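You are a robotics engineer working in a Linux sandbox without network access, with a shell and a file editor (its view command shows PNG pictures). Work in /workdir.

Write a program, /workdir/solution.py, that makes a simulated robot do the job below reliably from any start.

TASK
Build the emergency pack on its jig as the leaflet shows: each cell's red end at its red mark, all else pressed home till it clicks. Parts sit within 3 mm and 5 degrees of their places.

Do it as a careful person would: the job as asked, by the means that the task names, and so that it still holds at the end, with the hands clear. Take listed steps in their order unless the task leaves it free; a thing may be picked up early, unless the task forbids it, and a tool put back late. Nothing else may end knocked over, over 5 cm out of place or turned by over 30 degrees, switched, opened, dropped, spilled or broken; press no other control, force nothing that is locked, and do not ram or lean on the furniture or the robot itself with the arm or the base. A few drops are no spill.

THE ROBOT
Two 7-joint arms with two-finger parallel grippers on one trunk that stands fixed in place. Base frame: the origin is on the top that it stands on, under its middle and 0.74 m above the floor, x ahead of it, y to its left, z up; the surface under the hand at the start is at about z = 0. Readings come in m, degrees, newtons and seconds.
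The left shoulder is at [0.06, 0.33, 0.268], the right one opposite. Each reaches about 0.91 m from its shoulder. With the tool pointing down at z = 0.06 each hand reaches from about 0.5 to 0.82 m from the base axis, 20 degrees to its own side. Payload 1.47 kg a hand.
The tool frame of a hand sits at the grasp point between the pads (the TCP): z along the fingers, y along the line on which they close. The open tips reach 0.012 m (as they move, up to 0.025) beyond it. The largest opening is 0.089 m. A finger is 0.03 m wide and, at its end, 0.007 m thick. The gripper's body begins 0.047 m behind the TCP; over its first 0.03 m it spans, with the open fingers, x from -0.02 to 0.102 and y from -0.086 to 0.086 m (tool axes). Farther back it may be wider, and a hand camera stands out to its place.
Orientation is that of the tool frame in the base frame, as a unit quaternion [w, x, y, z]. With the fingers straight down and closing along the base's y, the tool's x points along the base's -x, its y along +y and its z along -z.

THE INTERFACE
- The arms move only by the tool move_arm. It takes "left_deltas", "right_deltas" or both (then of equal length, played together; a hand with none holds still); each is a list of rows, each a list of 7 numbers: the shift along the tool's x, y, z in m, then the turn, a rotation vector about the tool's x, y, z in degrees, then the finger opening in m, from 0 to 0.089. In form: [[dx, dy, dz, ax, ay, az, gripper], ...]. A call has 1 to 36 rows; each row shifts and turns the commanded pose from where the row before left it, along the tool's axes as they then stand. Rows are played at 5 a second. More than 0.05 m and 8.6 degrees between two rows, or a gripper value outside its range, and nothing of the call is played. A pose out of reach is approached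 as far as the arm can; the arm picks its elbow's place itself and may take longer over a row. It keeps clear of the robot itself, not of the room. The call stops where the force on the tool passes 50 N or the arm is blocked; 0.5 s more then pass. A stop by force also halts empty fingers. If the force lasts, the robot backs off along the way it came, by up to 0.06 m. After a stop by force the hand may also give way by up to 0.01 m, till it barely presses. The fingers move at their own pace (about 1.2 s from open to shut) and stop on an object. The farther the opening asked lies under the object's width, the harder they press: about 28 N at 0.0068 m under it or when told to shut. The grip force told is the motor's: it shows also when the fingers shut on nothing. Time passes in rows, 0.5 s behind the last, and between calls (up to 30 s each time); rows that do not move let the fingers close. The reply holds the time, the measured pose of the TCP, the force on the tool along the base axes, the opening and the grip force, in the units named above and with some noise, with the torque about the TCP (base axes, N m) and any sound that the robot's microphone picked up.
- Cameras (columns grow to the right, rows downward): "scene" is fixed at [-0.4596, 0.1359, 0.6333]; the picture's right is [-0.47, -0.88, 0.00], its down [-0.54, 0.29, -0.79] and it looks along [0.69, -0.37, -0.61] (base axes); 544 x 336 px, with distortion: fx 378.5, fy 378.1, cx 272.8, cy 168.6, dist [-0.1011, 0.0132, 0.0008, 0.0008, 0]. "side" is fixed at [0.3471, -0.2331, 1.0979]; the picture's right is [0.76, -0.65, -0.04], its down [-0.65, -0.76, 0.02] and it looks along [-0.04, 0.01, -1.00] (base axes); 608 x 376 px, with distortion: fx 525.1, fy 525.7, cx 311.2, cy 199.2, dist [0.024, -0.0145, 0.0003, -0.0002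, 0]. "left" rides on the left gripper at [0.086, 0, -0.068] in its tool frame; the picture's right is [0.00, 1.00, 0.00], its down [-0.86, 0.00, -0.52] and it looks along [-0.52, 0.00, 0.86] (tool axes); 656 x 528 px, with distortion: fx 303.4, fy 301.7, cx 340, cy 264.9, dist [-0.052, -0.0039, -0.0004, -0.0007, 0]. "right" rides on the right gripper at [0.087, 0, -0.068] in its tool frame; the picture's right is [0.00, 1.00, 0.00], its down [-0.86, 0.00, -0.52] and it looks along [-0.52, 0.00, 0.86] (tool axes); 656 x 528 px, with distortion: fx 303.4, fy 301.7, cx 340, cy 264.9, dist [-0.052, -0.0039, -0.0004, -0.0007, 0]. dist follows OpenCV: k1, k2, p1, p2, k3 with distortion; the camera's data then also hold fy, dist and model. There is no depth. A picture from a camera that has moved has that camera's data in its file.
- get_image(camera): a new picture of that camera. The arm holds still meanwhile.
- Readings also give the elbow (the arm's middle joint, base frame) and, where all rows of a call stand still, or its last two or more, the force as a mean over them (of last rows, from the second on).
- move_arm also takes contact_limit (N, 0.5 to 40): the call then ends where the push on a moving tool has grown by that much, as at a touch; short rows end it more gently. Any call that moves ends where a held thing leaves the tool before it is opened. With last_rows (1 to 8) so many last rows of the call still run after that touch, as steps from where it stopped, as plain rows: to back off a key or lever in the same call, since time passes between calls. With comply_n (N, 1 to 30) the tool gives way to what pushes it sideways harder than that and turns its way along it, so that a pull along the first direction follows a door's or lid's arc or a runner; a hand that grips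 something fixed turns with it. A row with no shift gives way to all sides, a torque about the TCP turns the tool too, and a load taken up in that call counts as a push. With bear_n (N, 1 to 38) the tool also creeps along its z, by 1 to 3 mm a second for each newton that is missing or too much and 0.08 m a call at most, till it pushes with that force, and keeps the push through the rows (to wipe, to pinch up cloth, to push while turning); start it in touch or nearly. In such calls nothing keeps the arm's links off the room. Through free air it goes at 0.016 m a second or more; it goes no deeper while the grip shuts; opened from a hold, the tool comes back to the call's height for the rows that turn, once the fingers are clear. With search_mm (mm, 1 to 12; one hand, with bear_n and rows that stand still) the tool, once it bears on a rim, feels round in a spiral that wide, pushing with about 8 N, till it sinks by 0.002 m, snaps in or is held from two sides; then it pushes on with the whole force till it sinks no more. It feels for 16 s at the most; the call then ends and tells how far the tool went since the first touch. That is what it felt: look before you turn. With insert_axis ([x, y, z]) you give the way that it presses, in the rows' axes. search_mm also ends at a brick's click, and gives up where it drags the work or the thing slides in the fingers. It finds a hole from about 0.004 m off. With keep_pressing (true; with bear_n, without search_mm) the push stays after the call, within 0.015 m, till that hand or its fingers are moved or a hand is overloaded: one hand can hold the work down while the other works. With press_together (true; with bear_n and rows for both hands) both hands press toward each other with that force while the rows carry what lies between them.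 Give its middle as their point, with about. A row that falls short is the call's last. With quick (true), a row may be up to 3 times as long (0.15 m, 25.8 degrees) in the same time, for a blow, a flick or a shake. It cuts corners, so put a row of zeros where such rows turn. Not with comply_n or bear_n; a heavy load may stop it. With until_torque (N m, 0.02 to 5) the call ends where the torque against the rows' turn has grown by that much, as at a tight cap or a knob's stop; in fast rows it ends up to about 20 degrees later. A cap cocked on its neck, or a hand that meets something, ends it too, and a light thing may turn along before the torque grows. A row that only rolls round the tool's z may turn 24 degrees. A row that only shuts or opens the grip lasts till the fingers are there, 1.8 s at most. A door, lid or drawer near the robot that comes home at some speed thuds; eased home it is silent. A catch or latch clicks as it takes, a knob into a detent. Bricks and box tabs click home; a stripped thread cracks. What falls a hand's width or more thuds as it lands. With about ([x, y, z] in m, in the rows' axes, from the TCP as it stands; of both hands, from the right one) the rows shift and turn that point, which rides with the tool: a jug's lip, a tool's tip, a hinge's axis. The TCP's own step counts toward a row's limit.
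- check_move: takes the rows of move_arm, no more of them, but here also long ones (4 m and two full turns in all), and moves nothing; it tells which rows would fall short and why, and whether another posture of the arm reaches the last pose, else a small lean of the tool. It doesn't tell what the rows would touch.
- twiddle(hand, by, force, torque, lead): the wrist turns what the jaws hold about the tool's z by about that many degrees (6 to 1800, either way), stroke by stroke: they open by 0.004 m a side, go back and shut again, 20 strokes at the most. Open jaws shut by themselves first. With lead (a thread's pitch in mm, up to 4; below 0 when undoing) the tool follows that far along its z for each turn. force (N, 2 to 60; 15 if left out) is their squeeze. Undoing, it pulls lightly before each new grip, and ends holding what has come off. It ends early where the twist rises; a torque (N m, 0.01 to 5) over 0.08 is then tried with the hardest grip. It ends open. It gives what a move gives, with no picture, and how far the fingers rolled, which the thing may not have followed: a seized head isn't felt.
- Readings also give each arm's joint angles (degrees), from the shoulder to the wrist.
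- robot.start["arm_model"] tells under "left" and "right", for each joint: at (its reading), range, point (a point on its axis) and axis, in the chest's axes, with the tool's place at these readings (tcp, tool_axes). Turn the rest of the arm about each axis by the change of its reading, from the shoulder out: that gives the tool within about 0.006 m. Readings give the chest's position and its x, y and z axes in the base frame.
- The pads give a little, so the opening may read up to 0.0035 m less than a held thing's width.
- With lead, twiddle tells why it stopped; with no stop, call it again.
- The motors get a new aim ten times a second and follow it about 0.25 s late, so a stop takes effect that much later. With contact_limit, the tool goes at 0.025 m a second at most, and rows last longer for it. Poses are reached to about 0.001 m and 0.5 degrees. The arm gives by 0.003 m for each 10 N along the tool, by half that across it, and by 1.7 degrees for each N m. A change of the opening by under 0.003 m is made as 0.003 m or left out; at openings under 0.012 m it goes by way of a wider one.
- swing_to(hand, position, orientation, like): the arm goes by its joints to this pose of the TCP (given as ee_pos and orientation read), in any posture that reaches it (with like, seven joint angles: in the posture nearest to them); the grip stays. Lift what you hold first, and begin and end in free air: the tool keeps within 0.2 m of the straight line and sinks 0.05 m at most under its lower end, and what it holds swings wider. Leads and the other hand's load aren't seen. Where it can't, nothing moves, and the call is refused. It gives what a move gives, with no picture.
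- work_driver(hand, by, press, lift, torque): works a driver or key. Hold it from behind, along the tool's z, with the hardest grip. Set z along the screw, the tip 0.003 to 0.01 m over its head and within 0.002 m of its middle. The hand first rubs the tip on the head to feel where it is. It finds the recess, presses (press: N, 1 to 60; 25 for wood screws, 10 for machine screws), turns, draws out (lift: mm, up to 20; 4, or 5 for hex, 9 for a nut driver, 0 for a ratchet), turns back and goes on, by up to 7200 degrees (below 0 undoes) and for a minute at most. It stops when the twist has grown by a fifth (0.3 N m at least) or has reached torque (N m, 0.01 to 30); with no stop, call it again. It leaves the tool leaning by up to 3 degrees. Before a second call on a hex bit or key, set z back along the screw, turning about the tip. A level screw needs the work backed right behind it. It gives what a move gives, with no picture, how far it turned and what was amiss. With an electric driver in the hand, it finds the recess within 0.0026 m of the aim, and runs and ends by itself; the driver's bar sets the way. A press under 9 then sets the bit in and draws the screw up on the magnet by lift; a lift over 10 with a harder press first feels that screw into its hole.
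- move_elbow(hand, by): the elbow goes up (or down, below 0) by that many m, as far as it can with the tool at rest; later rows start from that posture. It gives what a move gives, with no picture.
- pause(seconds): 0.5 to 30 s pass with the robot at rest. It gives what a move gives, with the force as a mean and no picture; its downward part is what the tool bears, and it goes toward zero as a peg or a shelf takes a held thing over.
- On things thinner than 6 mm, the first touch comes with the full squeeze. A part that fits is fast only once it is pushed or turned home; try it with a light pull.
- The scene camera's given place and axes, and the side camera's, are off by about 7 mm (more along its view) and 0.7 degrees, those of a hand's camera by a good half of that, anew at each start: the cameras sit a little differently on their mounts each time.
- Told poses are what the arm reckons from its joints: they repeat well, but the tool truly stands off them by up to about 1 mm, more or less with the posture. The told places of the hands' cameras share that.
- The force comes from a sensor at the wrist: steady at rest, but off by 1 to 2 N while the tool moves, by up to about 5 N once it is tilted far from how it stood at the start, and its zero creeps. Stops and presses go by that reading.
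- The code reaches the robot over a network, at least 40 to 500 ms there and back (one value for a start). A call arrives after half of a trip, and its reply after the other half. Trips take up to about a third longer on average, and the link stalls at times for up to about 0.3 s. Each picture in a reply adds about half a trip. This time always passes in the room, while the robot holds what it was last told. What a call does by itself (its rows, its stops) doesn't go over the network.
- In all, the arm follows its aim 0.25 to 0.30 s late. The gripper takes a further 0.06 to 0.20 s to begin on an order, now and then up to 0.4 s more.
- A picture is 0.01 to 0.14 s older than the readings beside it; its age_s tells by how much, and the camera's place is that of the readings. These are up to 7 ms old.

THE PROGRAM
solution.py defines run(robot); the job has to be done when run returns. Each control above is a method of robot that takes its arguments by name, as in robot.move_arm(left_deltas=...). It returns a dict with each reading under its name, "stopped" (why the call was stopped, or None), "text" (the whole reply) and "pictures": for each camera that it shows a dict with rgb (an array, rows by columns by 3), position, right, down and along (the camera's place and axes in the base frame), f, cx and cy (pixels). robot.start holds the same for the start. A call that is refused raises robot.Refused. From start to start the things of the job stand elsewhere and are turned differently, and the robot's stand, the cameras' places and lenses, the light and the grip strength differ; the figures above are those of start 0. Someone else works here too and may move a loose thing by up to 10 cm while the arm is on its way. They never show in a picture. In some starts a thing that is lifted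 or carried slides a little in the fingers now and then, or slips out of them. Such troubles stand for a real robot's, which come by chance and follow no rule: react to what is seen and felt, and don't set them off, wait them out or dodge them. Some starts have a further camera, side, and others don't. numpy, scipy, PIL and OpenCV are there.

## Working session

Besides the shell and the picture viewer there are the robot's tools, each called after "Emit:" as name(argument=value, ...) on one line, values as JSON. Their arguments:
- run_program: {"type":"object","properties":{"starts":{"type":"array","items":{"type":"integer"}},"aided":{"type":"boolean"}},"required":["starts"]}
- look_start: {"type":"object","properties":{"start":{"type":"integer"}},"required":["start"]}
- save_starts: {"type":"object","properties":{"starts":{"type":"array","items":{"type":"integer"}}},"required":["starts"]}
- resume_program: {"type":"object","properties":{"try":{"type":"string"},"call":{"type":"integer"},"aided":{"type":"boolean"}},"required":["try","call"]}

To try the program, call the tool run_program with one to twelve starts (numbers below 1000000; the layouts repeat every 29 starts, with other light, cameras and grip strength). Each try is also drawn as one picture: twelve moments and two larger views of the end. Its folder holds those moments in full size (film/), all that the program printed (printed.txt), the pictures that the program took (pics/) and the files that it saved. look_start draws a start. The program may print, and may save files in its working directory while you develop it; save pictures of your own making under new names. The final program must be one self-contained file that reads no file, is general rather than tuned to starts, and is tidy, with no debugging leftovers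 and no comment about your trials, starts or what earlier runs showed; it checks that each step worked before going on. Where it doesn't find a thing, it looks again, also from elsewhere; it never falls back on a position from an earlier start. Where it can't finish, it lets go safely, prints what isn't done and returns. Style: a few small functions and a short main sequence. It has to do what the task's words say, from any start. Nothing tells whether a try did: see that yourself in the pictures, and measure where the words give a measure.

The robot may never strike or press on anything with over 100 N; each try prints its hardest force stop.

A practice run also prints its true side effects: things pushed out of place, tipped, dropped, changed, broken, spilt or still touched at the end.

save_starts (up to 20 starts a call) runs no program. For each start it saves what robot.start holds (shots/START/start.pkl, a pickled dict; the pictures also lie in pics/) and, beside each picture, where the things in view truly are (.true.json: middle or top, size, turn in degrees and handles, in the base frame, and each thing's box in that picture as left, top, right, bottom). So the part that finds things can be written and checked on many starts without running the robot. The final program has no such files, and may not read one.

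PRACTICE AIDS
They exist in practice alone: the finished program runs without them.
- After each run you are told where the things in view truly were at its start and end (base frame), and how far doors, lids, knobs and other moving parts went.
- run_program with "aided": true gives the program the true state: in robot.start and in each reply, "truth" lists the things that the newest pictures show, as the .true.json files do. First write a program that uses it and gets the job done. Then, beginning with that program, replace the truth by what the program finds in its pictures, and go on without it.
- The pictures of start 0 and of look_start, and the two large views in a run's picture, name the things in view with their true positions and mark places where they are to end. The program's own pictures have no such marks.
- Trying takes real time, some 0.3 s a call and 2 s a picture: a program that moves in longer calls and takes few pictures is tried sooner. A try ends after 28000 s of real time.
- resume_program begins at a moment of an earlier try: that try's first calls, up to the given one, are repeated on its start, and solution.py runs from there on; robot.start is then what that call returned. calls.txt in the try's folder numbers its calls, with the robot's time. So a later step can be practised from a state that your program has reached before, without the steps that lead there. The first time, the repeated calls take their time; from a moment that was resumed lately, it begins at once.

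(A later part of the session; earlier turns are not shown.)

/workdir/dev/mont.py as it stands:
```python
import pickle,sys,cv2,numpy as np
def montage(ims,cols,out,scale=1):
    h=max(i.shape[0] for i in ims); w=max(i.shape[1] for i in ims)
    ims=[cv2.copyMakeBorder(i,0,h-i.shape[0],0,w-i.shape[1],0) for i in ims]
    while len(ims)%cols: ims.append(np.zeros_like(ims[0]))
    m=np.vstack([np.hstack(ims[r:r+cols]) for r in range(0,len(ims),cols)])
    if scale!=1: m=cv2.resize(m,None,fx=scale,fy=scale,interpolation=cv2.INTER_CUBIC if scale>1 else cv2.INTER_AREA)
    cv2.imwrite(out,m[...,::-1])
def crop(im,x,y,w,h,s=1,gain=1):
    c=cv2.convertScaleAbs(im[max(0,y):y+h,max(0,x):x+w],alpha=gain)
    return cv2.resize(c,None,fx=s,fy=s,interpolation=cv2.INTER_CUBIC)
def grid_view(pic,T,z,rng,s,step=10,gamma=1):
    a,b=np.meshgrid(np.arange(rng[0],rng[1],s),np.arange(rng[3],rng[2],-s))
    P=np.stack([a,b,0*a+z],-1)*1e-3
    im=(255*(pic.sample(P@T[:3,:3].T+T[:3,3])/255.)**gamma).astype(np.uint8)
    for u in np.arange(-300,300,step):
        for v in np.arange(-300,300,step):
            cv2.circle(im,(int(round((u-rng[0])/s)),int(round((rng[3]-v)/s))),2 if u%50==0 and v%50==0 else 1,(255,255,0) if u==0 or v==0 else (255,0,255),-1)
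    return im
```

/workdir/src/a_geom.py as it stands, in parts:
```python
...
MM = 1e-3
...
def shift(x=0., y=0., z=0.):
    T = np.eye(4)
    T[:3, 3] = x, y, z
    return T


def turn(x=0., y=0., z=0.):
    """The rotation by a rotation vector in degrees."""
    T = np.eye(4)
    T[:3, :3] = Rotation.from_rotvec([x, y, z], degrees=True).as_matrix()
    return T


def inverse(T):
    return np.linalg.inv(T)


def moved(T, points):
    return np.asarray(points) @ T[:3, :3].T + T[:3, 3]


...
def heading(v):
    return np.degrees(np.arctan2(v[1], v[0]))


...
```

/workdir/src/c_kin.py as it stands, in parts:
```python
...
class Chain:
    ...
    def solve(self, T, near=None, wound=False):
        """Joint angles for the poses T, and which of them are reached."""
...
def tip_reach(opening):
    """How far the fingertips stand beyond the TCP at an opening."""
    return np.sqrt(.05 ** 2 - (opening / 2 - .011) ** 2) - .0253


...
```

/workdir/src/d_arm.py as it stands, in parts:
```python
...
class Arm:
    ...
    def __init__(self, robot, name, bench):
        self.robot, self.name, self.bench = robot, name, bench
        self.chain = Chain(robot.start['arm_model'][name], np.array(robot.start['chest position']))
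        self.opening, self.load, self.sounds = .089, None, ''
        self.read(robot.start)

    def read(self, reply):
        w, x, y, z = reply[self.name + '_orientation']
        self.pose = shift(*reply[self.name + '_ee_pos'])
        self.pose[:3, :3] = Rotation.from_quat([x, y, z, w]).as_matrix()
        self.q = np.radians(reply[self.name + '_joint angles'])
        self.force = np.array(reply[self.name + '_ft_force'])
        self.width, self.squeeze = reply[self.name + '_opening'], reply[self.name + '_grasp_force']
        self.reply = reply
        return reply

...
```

View /workdir/view/a.png

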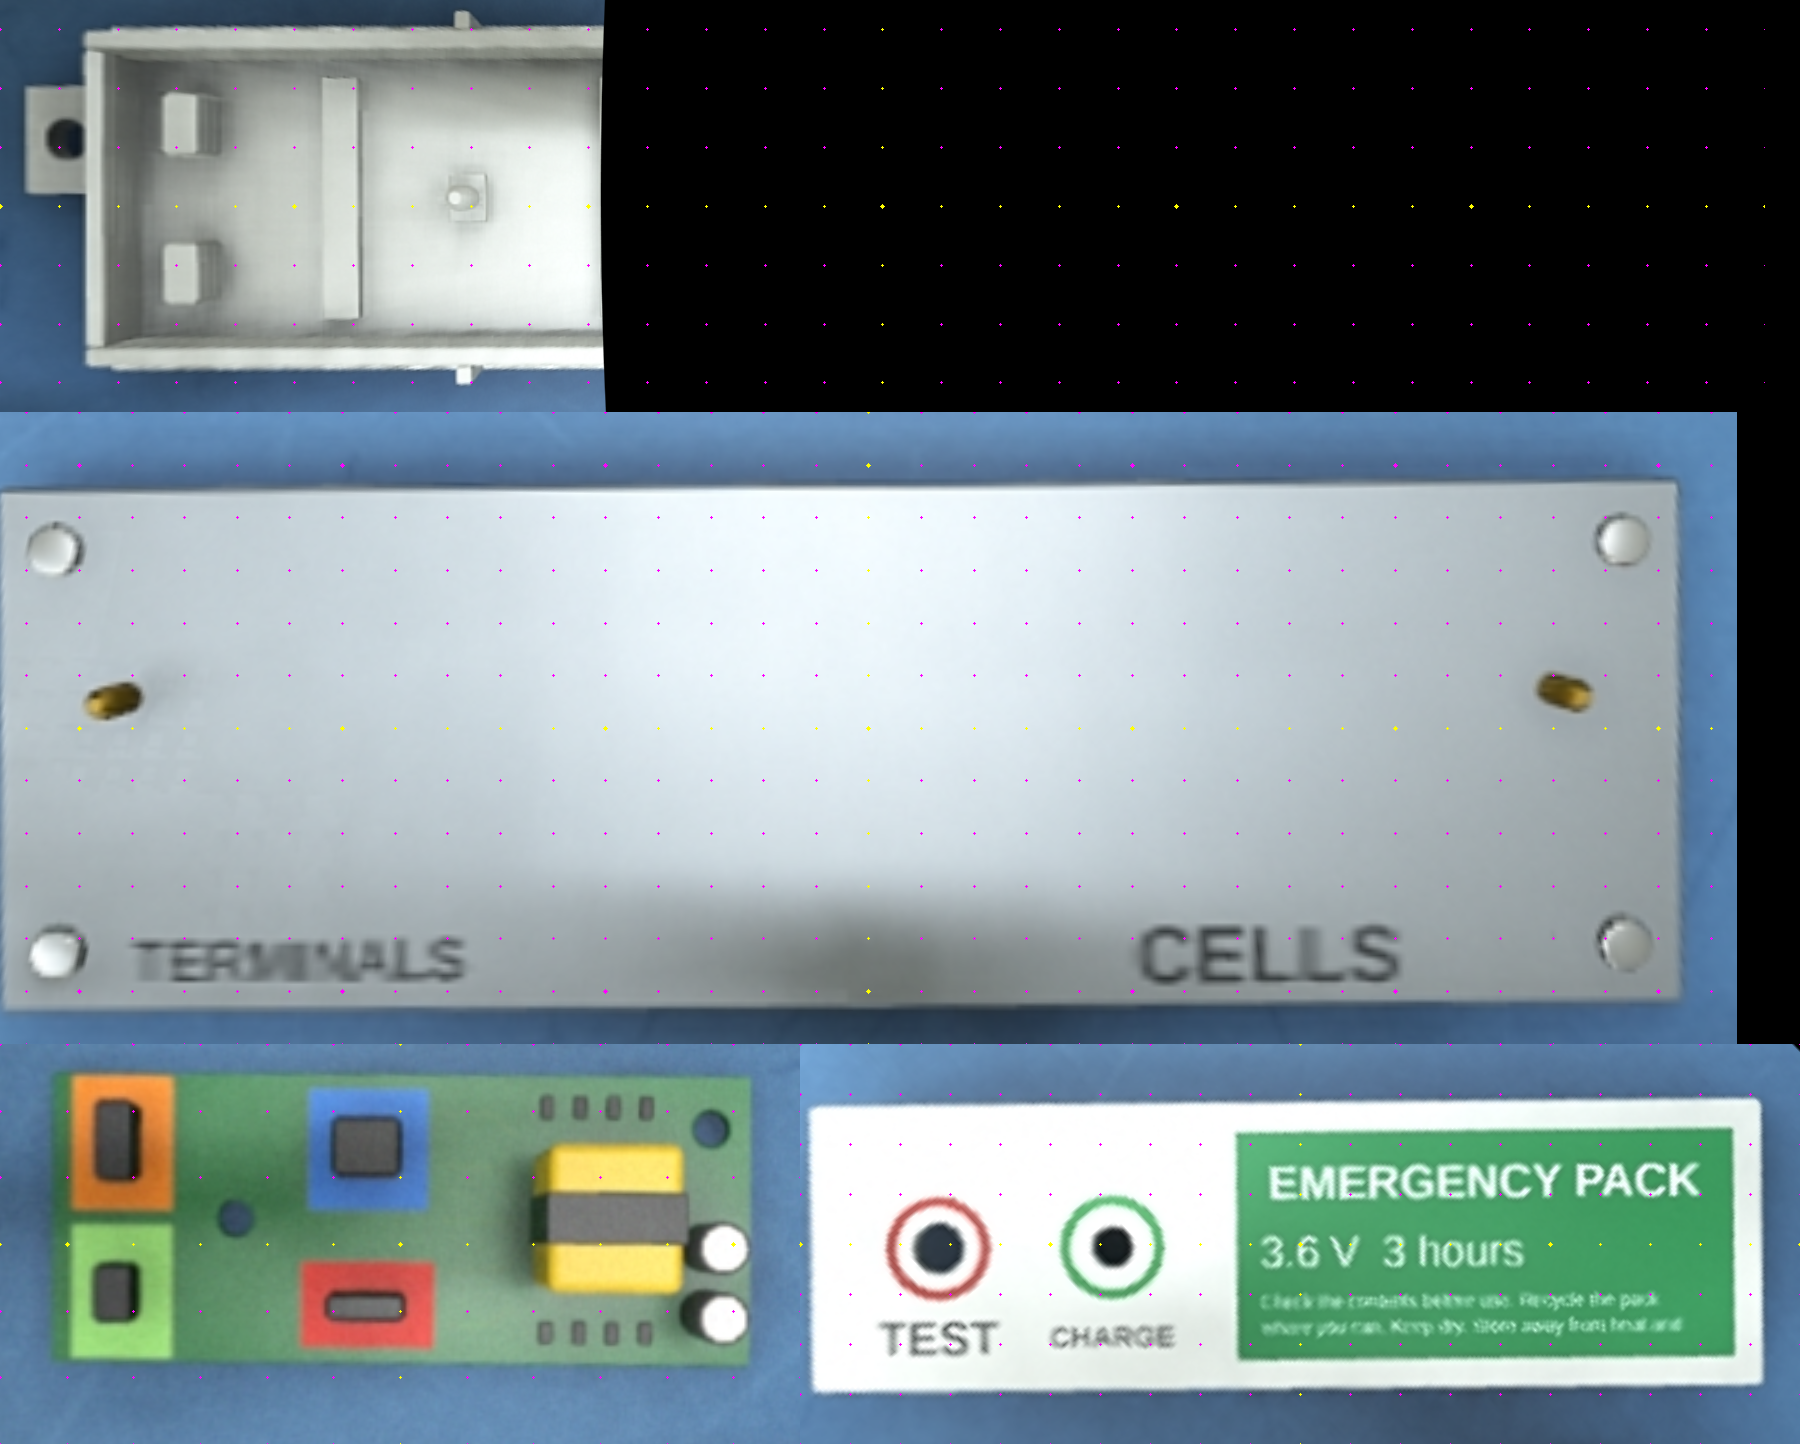

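View /workdir/view/b.png

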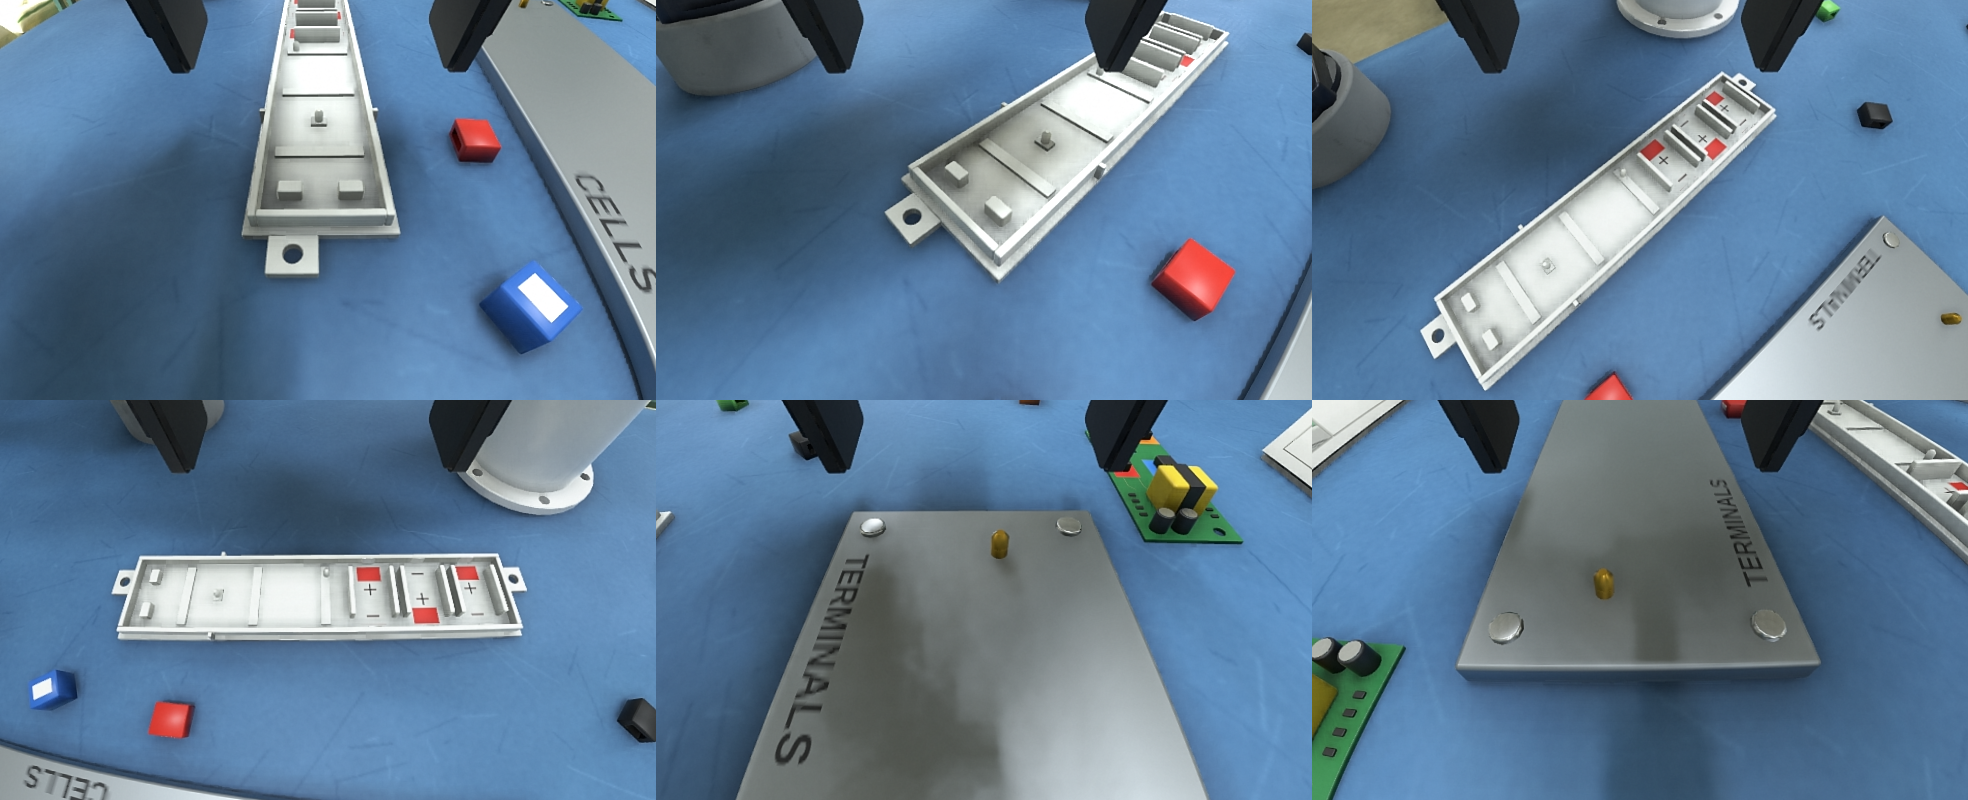

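```bash
cd /workdir; cat > src/b1_shape.py <<'E'
# ---------------------------------------------------------------- shapes

COLOURS = {'bench': (66, 97, 130), 'white': (205, 205, 200), 'grey': (120, 125, 128), 'black': (35, 35, 35),
           'red': (190, 45, 45), 'orange': (220, 115, 35), 'yellow': (205, 180, 50), 'green': (45, 125, 65),
           'lime': (110, 190, 80), 'blue': (35, 80, 185), 'brass': (125, 100, 30)}
NAMES = list(COLOURS)


def box(colour, x, y, z, bevel=0.):
    """A box between these limits, its edges bevelled."""
    corners = np.array(list(itertools.product(x, y, z)), float)
    inward = -bevel * np.sign(corners - corners.mean(0))
    return colour, np.concatenate([corners + inward * (1 - axis) for axis in np.eye(3)])


def drum(colour, x, y, *profile):
    """A round piece about an upright axis, from its (radius, height) pairs."""
    angles = np.arange(24) * np.pi / 12
    return colour, np.array([(x + r * np.cos(a), y + r * np.sin(a), z) for r, z in profile for a in angles])


def patch(colour, x, y, z):
    return box(colour, x, y, (z, z + .05))


def spot(colour, x, y, radius, z):
    return drum(colour, x, y, (radius, z), (radius, z + .05))


def about(middle, size):
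    return middle - size / 2, middle + size / 2


class Shape:
    """A thing made of coloured convex pieces, with sample points along all their edges."""

    def __init__(self, *pieces, spacing=1.2):
        self.vertices = np.concatenate([v for _, v in pieces]) * MM
        self.colours = np.array([NAMES.index(c) for c, _ in pieces])
        self.low, self.high = self.vertices.min(0), self.vertices.max(0)
        self.planes, self.boxes, samples, first = [], [], [], 0
        for owner, (_, vertices) in enumerate(pieces):
            hull = ConvexHull(vertices * MM)
            self.planes.append(np.unique(hull.equations.round(7), axis=0))
            self.boxes.append((hull.min_bound, hull.max_bound))
            for a, (corners, neighbours) in enumerate(zip(hull.simplices, hull.neighbors)):
                for k, b in enumerate(neighbours):
                    if a < b and hull.equations[a, :3] @ hull.equations[b, :3] < .9999:
                        i, j = np.delete(corners, k)
                        length = np.linalg.norm(vertices[i] - vertices[j])
                        count = int(min(length / spacing + .6, 12 + length / spacing / 3))
                        samples += [(owner, first + i, first + j, (n + .5) / count, *hull.equations[[a, b]].ravel())
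                                    for n in range(count)]
            first += len(vertices)
        samples = np.array(samples)
        self.owner, self.ends, self.part = samples[:, 0].astype(int), samples[:, 1:3].astype(int), samples[:, 3:4]
        self.faces = samples[:, 4:].reshape(-1, 2, 4)
        self.along = self.vertices[self.ends[:, 1]] - self.vertices[self.ends[:, 0]]
        self.points = self.vertices[self.ends[:, 0]] + self.part * self.along
        self.along /= np.linalg.norm(self.along, axis=1)[:, None]

    def hit(self, pose, rays):
        """The depth and the piece that rays from the origin meet first; the shape is at pose."""
        eye, rays = inverse(pose)[:3, 3], rays @ pose[:3, :3]
        depth, piece = np.full(len(rays), np.inf), np.full(len(rays), -1)
        with np.errstate(divide='ignore', invalid='ignore'):
            for index, (planes, limits) in enumerate(zip(self.planes, self.boxes)):
                slope = planes[:, :3] @ rays.T
                t = -(planes[:, :3] @ eye + planes[:, 3])[:, None] / slope
                enter, leave = np.where(slope < 0, t, 0).max(0), np.where(slope >= 0, t, np.inf).min(0)
                first = (enter < leave) & (enter > 0) & (enter < depth)
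                depth[first], piece[first] = enter[first], index
        return depth, piece


E
cat > src/b2_see.py <<'E'
# ---------------------------------------------------------------- pictures

TINT = np.array([(.7, 0, -.7), (-.4, .8, -.4), (.2, .2, .2)]).T


class Picture:
    """A picture with its camera. scene lists what else is in view, as (shape, pose in the base frame)."""

    def __init__(self, data, correction=np.eye(4)):
        self.rgb, self.told, self.scene = data['rgb'], shift(*data['position']), []
        self.told[:3, :3] = Rotation.from_matrix(np.transpose([data['right'], data['down'], data['along']])).as_matrix()
        self.camera = self.told @ correction
        self.focal = np.array([data['f'], data.get('fy', data['f'])])
        self.centre = np.array([data['cx'], data['cy']])
        self.lens = np.array(data.get('dist', [0] * 5), float)
        self.tints = cv2.GaussianBlur(self.rgb.astype(np.float32) @ TINT.astype(np.float32), (0, 0), .6)

    def pixels(self, local):
        """Where points given in the camera's frame show."""
        x, y = np.moveaxis(local[..., :2] / np.maximum(local[..., 2:], 1e-3), -1, 0)
        k1, k2, p1, p2, k3 = self.lens
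        r2 = np.minimum(x * x + y * y, 3)
        k = 1 + r2 * (k1 + r2 * (k2 + r2 * k3))
        bent = [x * k + 2 * p1 * x * y + p2 * (r2 + 2 * x * x), y * k + p1 * (r2 + 2 * y * y) + 2 * p2 * x * y]
        return np.stack(bent, -1) * self.focal + self.centre

    def project(self, points):
        return self.pixels(moved(inverse(self.camera), points))

    def rays(self, pixels):
        """The directions of pixels in the camera's frame."""
        flat = ((np.reshape(pixels, (-1, 1, 2)) - self.centre) / self.focal)
        flat = cv2.undistortPointsIter(flat, np.eye(3), self.lens, None, None, (cv2.TERM_CRITERIA_COUNT, 12, 0))
        return np.c_[flat[:, 0], np.ones(len(flat))]

    def ground(self, pixels, height):
        """The points at this height that show at the pixels."""
        rays, eye = self.rays(pixels) @ self.camera[:3, :3].T, self.camera[:3, 3]
        return eye + rays * ((height - eye[2]) / np.minimum(rays[:, 2:], -1e-3))

    def inside(self, pixels, border=4):
        size = self.rgb.shape[1::-1]
        return ((pixels > border) & (pixels < np.subtract(size, border + 1))).all(-1)

    def cast(self, pixels, shape, local, others):
        """For each pixel the depth, the colour and the piece of the shape (or -1) that the models show there."""
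        rays = self.rays(pixels)
        depth, piece = shape.hit(local, rays)
        colour = np.where(piece < 0, 0, shape.colours[piece])
        for other, pose in others:
            d, p = other.hit(inverse(self.camera) @ pose, rays)
            nearer = d < depth - .2 * MM
            depth[nearer], colour[nearer], piece[nearer] = d[nearer], other.colours[p[nearer]], -1
        return depth, colour, piece


def sample(image, pixels):
    pixels = pixels.astype(np.float32)
    return cv2.remap(image, pixels[..., 0], pixels[..., 1], cv2.INTER_LINEAR, borderMode=cv2.BORDER_REPLICATE)


def outline(picture, shape, local, others):
    """The samples of a shape that show as borders between colours, their outward normals and the change of tint."""
    sides = shape.faces @ inverse(local)[:, 3]
    index = np.flatnonzero(sides[:, 0] * sides[:, 1] < 0)
    points = moved(local, shape.points[index])
    index = index[picture.inside(picture.pixels(points)) & (points[:, 2] > .02)]
    if not len(index):
        return index, np.zeros((0, 2)), np.zeros((0, 3))
    points = moved(local, shape.points[index])
    pixels = picture.pixels(points)
    tangent = picture.pixels(points + shape.along[index] @ local[:3, :3].T * MM) - pixels
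    normal = tangent[:, ::-1] * (1, -1) / (np.linalg.norm(tangent, axis=1)[:, None] + 1e-9)
    found = picture.cast(np.r_[pixels - 1.5 * normal, pixels + 1.5 * normal], shape, local, others)
    depth, colour, piece = (np.reshape(v, (2, -1)) for v in found)
    own = piece == shape.owner[index]
    beyond = np.where(own[0], depth[1], depth[0])
    keep = (own[0] != own[1]) & (colour[0] != colour[1]) & (beyond > points[:, 2] - 2 * MM)
    tints = np.array(list(COLOURS.values())) @ TINT
    return index[keep], normal[keep], (tints[colour[1]] - tints[colour[0]])[keep]


def find_edges(picture, pixels, normals, change, reach):
    """How far along its normal each expected border lies in the picture, and how clear it is."""
    steps = np.arange(-reach - 1, reach + 1.1, .5)
    lines = pixels[:, None] + steps[:, None] * normals[:, None]
    across = normals[:, None, ::-1] * (1, -1)
    profile = sum(sample(picture.tints, lines + side * across) for side in (-1, 0, 1)) / 3
    slope = profile[:, 2:] - profile[:, :-2]
    strength = np.linalg.norm(change[:, :2], axis=1)[:, None]
    by_hue = (slope[..., :2] * change[:, None, :2]).sum(2) / (strength + 1e-9)
    by_light = np.where(abs(change[:, 2:]) > 55, slope[..., 2] * np.sign(change[:, 2:]), abs(slope[..., 2]))
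    score = np.where(strength > 20, by_hue, by_light)
    middle = score[:, 1:-1]
    peaks = (middle >= score[:, :-2]) & (middle > score[:, 2:])
    best = np.argmax(peaks * middle * (1 - .4 * (steps[2:-2] / reach) ** 2), 1)
    before, top, after = (score[np.arange(len(best)), best + k] for k in range(3))
    offset = steps[2 + best] + .25 * np.clip((before - after) / np.minimum(before - 2 * top + after, -1e-6), -1, 1)
    return offset, np.clip((top - 2) / 5, 0, 1) * peaks[np.arange(len(best)), best]


def adjust(views, place, sigma, reaches):
    """Fits parameters to the edges in pictures.

    views lists (picture, shape, others); place(x) gives the pose of each shape in its camera's frame; sigma says
    how far each parameter may be from 0. Returns the parameters and the share of the edges that agree.
    """
    x, free, support = np.zeros(len(sigma)), np.flatnonzero(sigma), 0.
    for reach in reaches:
        seen = []
        for (picture, shape, others), local in zip(views, place(x)):
            index, normals, change = outline(picture, shape, local, others)
            if len(index):
                pixels = picture.pixels(moved(local, shape.points[index]))
                offset, clear = find_edges(picture, pixels, normals, change, reach)
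                seen.append((picture, shape.points[index], normals, (pixels * normals).sum(1) + offset, clear))
            else:
                seen.append((picture, np.zeros((0, 3)), normals, np.zeros(0), np.zeros(0)))
        clear = np.concatenate([s[4] for s in seen])
        if len(clear) < 10:
            return x, 0.

        def misfit(x):
            return np.concatenate([(picture.pixels(moved(local, points)) * normals).sum(1) - found
                                   for (picture, points, normals, found, _), local in zip(seen, place(x))])

        error = misfit(x)
        J = np.stack([(misfit(x + .01 * np.eye(len(x))[k]) - error) / .01 for k in free], 1)
        dx, prior = np.zeros(len(free)), 1 / np.array(sigma, float)[free] ** 2
        for width in np.geomspace(reach, max(.5, reach / 5), 6):
            weight = clear / (1 + ((error + J @ dx) / width) ** 2) ** 2
            dx = -np.linalg.solve((J.T * weight) @ J + np.diag(prior), (J.T * weight) @ error + prior * x[free])
        x[free] += dx
        support = np.mean((clear > .1) & (abs(error + J @ dx) < 1.2))
    return x, support


def nudge(x):
    """A small change of pose: millimetres and degrees."""
    return shift(*np.multiply(x[:3], MM)) @ turn(*x[3:6])


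E
cat > dev/dims.py <<'E'
import sys,pickle,time; sys.path.insert(0,'dev')
from mont import *
exec(''.join(open('src/'+f).read() for f in('a_geom.py','b1_shape.py','b2_see.py','c_kin.py')))
def tool_of(p):
    r=p['read']; h=p['hand']; w,x,y,z=r[h+'_orientation']; T=shift(*r[h+'_ee_pos']); T[:3,:3]=Rotation.from_quat([x,y,z,w]).as_matrix(); return T
def fingers(g,grow=0):
    h,t=g/2/MM,tip_reach(g)/MM
    return Shape(*[box('black',(-15-grow,15+grow),(s*(h-grow),s*(h+6.5+grow)),(t-39,t+grow)) for s in(-1,1)],*[box('black',(-9-grow,9+grow),(s*h,s*(h+12+grow)),(t-60,t-7+grow)) for s in(-1,1)])
def overlay(pic,shape,local,others=(),s=3,reach=3,pad=15,gamma=1):
    idx,n,ch=outline(pic,shape,local,others); px=pic.pixels(moved(local,shape.points[idx]))
    lo=np.maximum(px.min(0)-pad,0).astype(int); hi=(px.max(0)+pad).astype(int)
    im=cv2.resize((255*(pic.rgb[lo[1]:hi[1],lo[0]:hi[0]]/255)**gamma).astype(np.uint8),None,fx=s,fy=s,interpolation=cv2.INTER_CUBIC)
    off,cl=find_edges(pic,px,n,ch,reach)
    for p,o,c in zip(px,off,cl): cv2.circle(im,tuple(int(v) for v in np.round(((p-lo+.5)*s-.5)*16)),16,(0,255,0) if abs(o)<.6 and c>.1 else (255,0,255) if c>.1 else (255,255,0),-1,cv2.LINE_AA,4)
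    return im
def bundle(groups,dims,corr,fit_cam,rounds=(8,5,3,2,2),loose=.4,show=True):
    """groups: list of dict(fn,pose,pics,sigma); dims: name->value (mutated); corr: hand->6 vector (mutated)"""
    names=list(dims); hands=list(fit_cam)
    pics={id(p):p for g in groups for p in g['pics']}; ids=list(pics); P={k:Picture(p) for k,p in pics.items()}
    nd=len(names); o1=nd; o2=o1+6*len(hands); o3=o2+6*len(groups); N=o3+6*len(ids)
    sig=np.r_[[2.]*nd,[4,4,4,.6,.6,.6]*len(hands),np.concatenate([g.get('sigma',[10,10,.01,.01,.01,5]) for g in groups]),[loose,loose,loose,loose/8,loose/8,loose/8]*len(ids)]
    x=np.zeros(N); d0=np.array([dims[n] for n in names],float)
    for i,h in enumerate(hands): x[o1+6*i:o1+6*i+6]=corr[h]
    def cam(x,k):
        h=pics[k]['hand']; c=x[o1+6*hands.index(h):][:6] if h in hands else corr[h]
        return P[k].told@nudge(c)@nudge(x[o3+6*ids.index(k):][:6])
    def loc(x,gi,k): return inverse(cam(x,k))@groups[gi]['pose']@nudge(x[o2+6*gi:][:6])
    F=fingers(.0888,2)
    for reach in rounds:
        D=dict(zip(names,d0+x[:nd])); Js=[];es=[];cs=[];gs=[]
        for gi,g in enumerate(groups):
            sh=Shape(*g['fn'](D)); g['shape']=sh
            dv={}
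            for j,n in enumerate(names):
                v=np.concatenate([v for _,v in g['fn']({**D,n:D[n]+.01})])*MM-sh.vertices
                if abs(v).max()>1e-9: dv[j]=v
            for p in g['pics']:
                k=id(p); pic=P[k]; pic.camera=cam(x,k); L=loc(x,gi,k)
                idx,n,ch=outline(pic,sh,L,[(F,tool_of(p))]+g.get('others',[]))
                if not len(idx): continue
                f=lambda L,pts:(pic.pixels(moved(L,pts))*n).sum(1); pts=sh.points[idx]; f0=f(L,pts)
                off,cl=find_edges(pic,pic.pixels(moved(L,pts)),n,ch,reach)
                J=np.zeros((len(idx),N)); e=sh.ends[idx]; t=sh.part[idx]
                for j,v in dv.items(): J[:,j]=(f(L,pts+v[e[:,0]]*(1-t)+v[e[:,1]]*t)-f0)/.01
                cols=list(range(o2+6*gi,o2+6*gi+6))+list(range(o3+6*ids.index(k),o3+6*ids.index(k)+6))
                if p['hand'] in hands: cols+=list(range(o1+6*hands.index(p['hand']),o1+6*hands.index(p['hand'])+6))
                for j in cols: y=x.copy(); y[j]+=.01; J[:,j]=(f(loc(y,gi,k),pts)-f0)/.01
                Js.append(J);es.append(-off);cs.append(cl);gs.append(np.full(len(idx),gi))
        J=np.concatenate(Js);e=np.concatenate(es);c=np.concatenate(cs);gs=np.concatenate(gs); dx=np.zeros(N); pr=1/sig**2
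        for w in np.geomspace(reach,max(.5,reach/5),6):
            W=c/(1+((e+J@dx)/w)**2)**2; H=(J.T*W)@J+np.diag(pr); dx=-np.linalg.solve(H,(J.T*W)@e+pr*x)
        x+=dx
    sd=np.sqrt(np.diag(np.linalg.inv(H))); r=e+J@dx
    for j,n in enumerate(names): dims[n]=d0[j]+x[j]
    if show: print(' '.join(f'{n}={dims[n]:.2f}'+(f'(±{sd[j]:.1f})' if sd[j]>.15 else '') for j,n in enumerate(names) if sd[j]<1.99))
    for i,h in enumerate(hands): corr[h]=x[o1+6*i:][:6].copy(); print(h,corr[h].round(2),sd[o1+6*i:][:6].round(2))
    for gi,g in enumerate(groups):
        g['views']=[(P[id(p)],loc(x,gi,id(p)),[(F,tool_of(p))]+g.get('others',[])) for p in g['pics']]
        g['pose']=g['pose']@nudge(x[o2+6*gi:][:6]); m=gs==gi
        if show: print(g['name'],(g['pose'][:3,3]*1e3).round(1),round(heading(g['pose'][:,0]),2),'med',np.median(abs(r[m])).round(2),'in',np.mean((abs(r[m])<1)&(c[m]>.1)).round(2))
    if show: print('per-picture rms',np.sqrt((x[o3:].reshape(-1,6)**2).mean(0)).round(2))
E
cat > dev/m1.py <<'E'
from dims import *
S=pickle.load(open('runs/008_start25/S.pkl','rb')); by=lambda n:[p for m,p in S if m==n]
d=dict(jx=160,jy=50,jz=8,px=135,py=10,pr=2.8,ph=7,pt=10,
 fx=128,fy=29,fz=3,wx=125,wy=26,wz=16,ex=142,ey=10,ew=18,ez=3,hx=135,hr=3.2,m1=43,m2=75,m3=107,mw=16,my0=10,my1=21,
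 lx=96,ly=29,lz=30,g0=-9,g1=91,gy=23,r1=-69,r2=-34,rr=10.5,ri=8.7,h1=5,h2=4,
 bx=53,by=22,bz=1.6,ox=-42,oy=11.5,ow=15.5,oh=20.5,gx=-42,gyy=-11,gw=15.5,gh=20.5,ux=-5,uy=10.5,uw=18.5,uh=18.5,rx=-5,ry=-13,rw=20,rh=13,
 a1x=-25,a1y=0,a2x=46,a2y=14,ar=2.7,tx=31,ty=0,tw=20,th=20,tz=19,sw=7,sx=21,
 osx=-42,osy=11.5,osw=6.5,osh=12,gsx=-42,gsy=-11,gsw=6.5,gsh=9,usx=-5,usy=10.5,usw=10,ush=9,rsx=-5,rsy=-13,rsw=12,rsh=4.5,sz=7,sc=.8,
 c1x=46,c1y=-4,c2y=-14,cr=3.8,cz=12)
def jig(D): return [box('grey',(-D['jx'],D['jx']),(-D['jy'],D['jy']),(0,D['jz']))]+[drum('brass',s*D['px'],D['py'],(D['pr'],D['jz']),(D['pr'],D['jz']+D['ph']),(1.2,D['jz']+D['pt'])) for s in(-1,1)]
def case(D):
    P=[box('white',(-D['fx'],D['fx']),(-D['fy'],D['fy']),(0,D['fz']))]
    for s in(-1,1):
        P+=[box('white',(-D['wx'],D['wx']),(s*(D['wy']-3),s*D['wy']),(1,D['wz'])),box('white',(s*(D['wx']-3),s*D['wx']),(-D['wy'],D['wy']),(1,D['wz'])),
            box('white',(s*120,s*D['ex']),about(D['ey'],D['ew']),(0,D['ez']))]
    for k,s in(('m1',1),('m2',-1),('m3',1)):
        P+=[patch('red',about(D[k],D['mw']),(s*D['my0'],s*D['my1']),D['fz'])]+[box('white',about(D[k]+t*13,2.5),(-17,17),(1,13)) for t in(-1,1)]
    return P
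def lid(D):
    z=D['lz']
    return [box('white',(-D['lx'],D['lx']),(-D['ly'],D['ly']),(z-3,z),.5),box('white',(D['lx']-3,D['lx']),(-D['ly'],D['ly']),(0,z),.5),patch('green',(D['g0'],D['g1']),(-D['gy'],D['gy']),z),
      *[box('white',(-D['lx'],D['lx']),(s*(D['ly']-2.5),s*D['ly']),(0,z),.5) for s in(-1,1)],
      spot('red',D['r1'],0,D['rr'],z),spot('green',D['r2'],0,D['rr'],z),spot('white',D['r1'],0,D['ri'],z+.05),spot('white',D['r2'],0,D['ri'],z+.05)]
def stud(x,y,w,h,z0,z1,c):
    return 'black',np.array([(x+i*(w/2-k),y+j*(h/2-k),z) for k,z in((0,z0),(0,z1-1.5*c),(c,z1)) for i in(-1,1) for j in(-1,1)])
def board(D):
    z=D['bz']
    return [box('green',(-D['bx'],D['bx']),(-D['by'],D['by']),(0,z)),
      *[patch(c,about(D[x],D[w]),about(D[y],D[h]),z) for c,x,y,w,h in[('orange','ox','oy','ow','oh'),('lime','gx','gyy','gw','gh'),('blue','ux','uy','uw','uh'),('red','rx','ry','rw','rh')]],
      *[stud(D[k+'sx'],D[k+'sy'],D[k+'sw'],D[k+'sh'],z,D['sz'],D['sc']) for k in 'ogur'],
      spot('bench',D['a1x'],D['a1y'],D['ar'],z),spot('bench',D['a2x'],D['a2y'],D['ar'],z),
      box('yellow',about(D['tx'],D['tw']),about(D['ty'],D['th']),(z,D['tz']),.8),box('black',about(D['tx'],D['sx']),about(D['ty'],D['sw']),(z,D['tz']+.3)),
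      *[drum('black',D['c1x'],D[k],(D['cr'],z),(D['cr'],D['cz'])) for k in('c1y','c2y')]]
corr={'left':np.zeros(6),'right':np.zeros(6)}
G=[dict(name='jig',fn=jig,pose=shift(.225,-.146)@turn(z=-94)@shift(-.255,.11)@shift(-.006,-.003),pics=by('jig')),
   dict(name='case',fn=case,pose=shift(.195,.153)@turn(z=92),pics=by('case')),
   dict(name='lid',fn=lid,pose=shift(.378,-.235)@turn(z=-93),pics=by('lid'))]
bundle(G,{**d},corr,['right'],rounds=(16,12,8),show=False)
bundle(G,d,corr,['right'],rounds=(8,5,3,2,2))
H=[dict(name='board',fn=board,pose=shift(.463,.299)@turn(z=-96),pics=by('board'))]
bundle(H,{**d},corr,['left'],rounds=(16,12,8),show=False)
bundle(H,d,corr,['left'],rounds=(6,4,3,2,2))
pickle.dump((d,corr,[g['pose'] for g in G+H],[[(v[0].camera) for v in g['views']] for g in G+H]),open('dev/m1.pkl','wb'))
ims=[overlay(g['views'][i][0],g['shape'],g['views'][i][1],g['views'][i][2],s) for g,i,s in((G[0],2,1.5),(G[1],1,2),(G[1],6,1.5),(H[0],5,2.5))]
montage(ims,2,'view/a.png')
E
time python3 dev/m1.py
```

```text
right [ 1.81 -4.95  0.97 -0.23  0.04  0.15] [0.15 0.14 0.24 0.02 0.05 0.05]
jx=159.86(±0.2) jy=49.87 jz=8.19(±0.3) px=135.21(±0.2) py=10.12 pr=2.75 ph=7.25(±0.3) pt=10.60(±0.3) fx=128.25(±0.3) fy=29.09 fz=2.87(±0.2) wx=125.63(±0.3) wy=26.72 wz=10.08(±0.2) ex=142.25(±0.3) ey=9.93 ew=18.02 ez=2.96(±0.2) m1=34.43 m2=68.51(±0.2) m3=102.75(±0.2) mw=15.86 my0=9.73 my1=19.89 lx=95.90(±0.2) ly=28.75 lz=29.62(±0.2) g0=-9.88 g1=89.84(±0.2) gy=22.87 r1=-70.02 r2=-35.02 rr=10.55 ri=8.27
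right [ 1.81 -3.35 -1.79 -0.19  0.05  0.16] [0.16 0.18 0.31 0.03 0.05 0.05]
jig [351.8 104.1   0. ] -93.76 med 0.13 in 0.93
case [195.4 153.3  -0. ] 92.18 med 0.14 in 0.95
lid [ 377.9 -235.1   -0. ] -92.69 med 0.18 in 0.92
per-picture rms [0.21 0.28 0.51 0.03 0.02 0.03]
left [ 3.33 -1.24 -0.72 -0.35  0.3  -0.2 ] [0.27 0.31 1.13 0.05 0.13 0.11]
bx=52.84(±0.5) by=21.80(±0.2) bz=1.72 ox=-42.12(±0.4) oy=11.27 ow=15.28(±0.2) oh=20.36(±0.2) gx=-42.09(±0.4) gyy=-11.36 gw=15.27(±0.2) gh=20.45(±0.2) ux=-4.93 uy=10.50 uw=18.16(±0.2) uh=18.39(±0.2) rx=-4.91 ry=-12.98 rw=20.21(±0.2) rh=13.09 a1x=-24.81(±0.2) a1y=-0.01 a2x=46.68(±0.4) a2y=13.88(±0.2) ar=2.49 tx=29.00(±0.3) ty=-0.05 tw=17.82(±0.2) th=19.85(±0.2) tz=18.45(±0.2) sw=6.84 sx=18.36(±0.2) osx=-42.03(±0.4) osy=11.15 osw=5.00 osh=10.48(±0.2) gsx=-42.03(±0.4) gsy=-11.15 gsw=4.87 gsh=7.47 usx=-5.06 usy=10.44 usw=9.02 ush=7.71 rsx=-5.02 rsy=-12.96 rsw=10.42(±0.2) rsh=3.25 sz=6.16 sc=-0.63 c1x=45.99(±0.4) c1y=-3.99 c2y=-14.00 cr=3.67 cz=10.36(±0.2)
left [ 3.35 -0.93 -1.46 -0.32  0.29 -0.17] [0.29 0.32 1.14 0.06 0.14 0.13]
board [462.7 298.8   0. ] -96.22 med 0.18 in 0.93
per-picture rms [0.17 0.27 0.24 0.02 0.02 0.02]
real	0m5.407s
user	0m7.543s
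sys	0m0.390s
```

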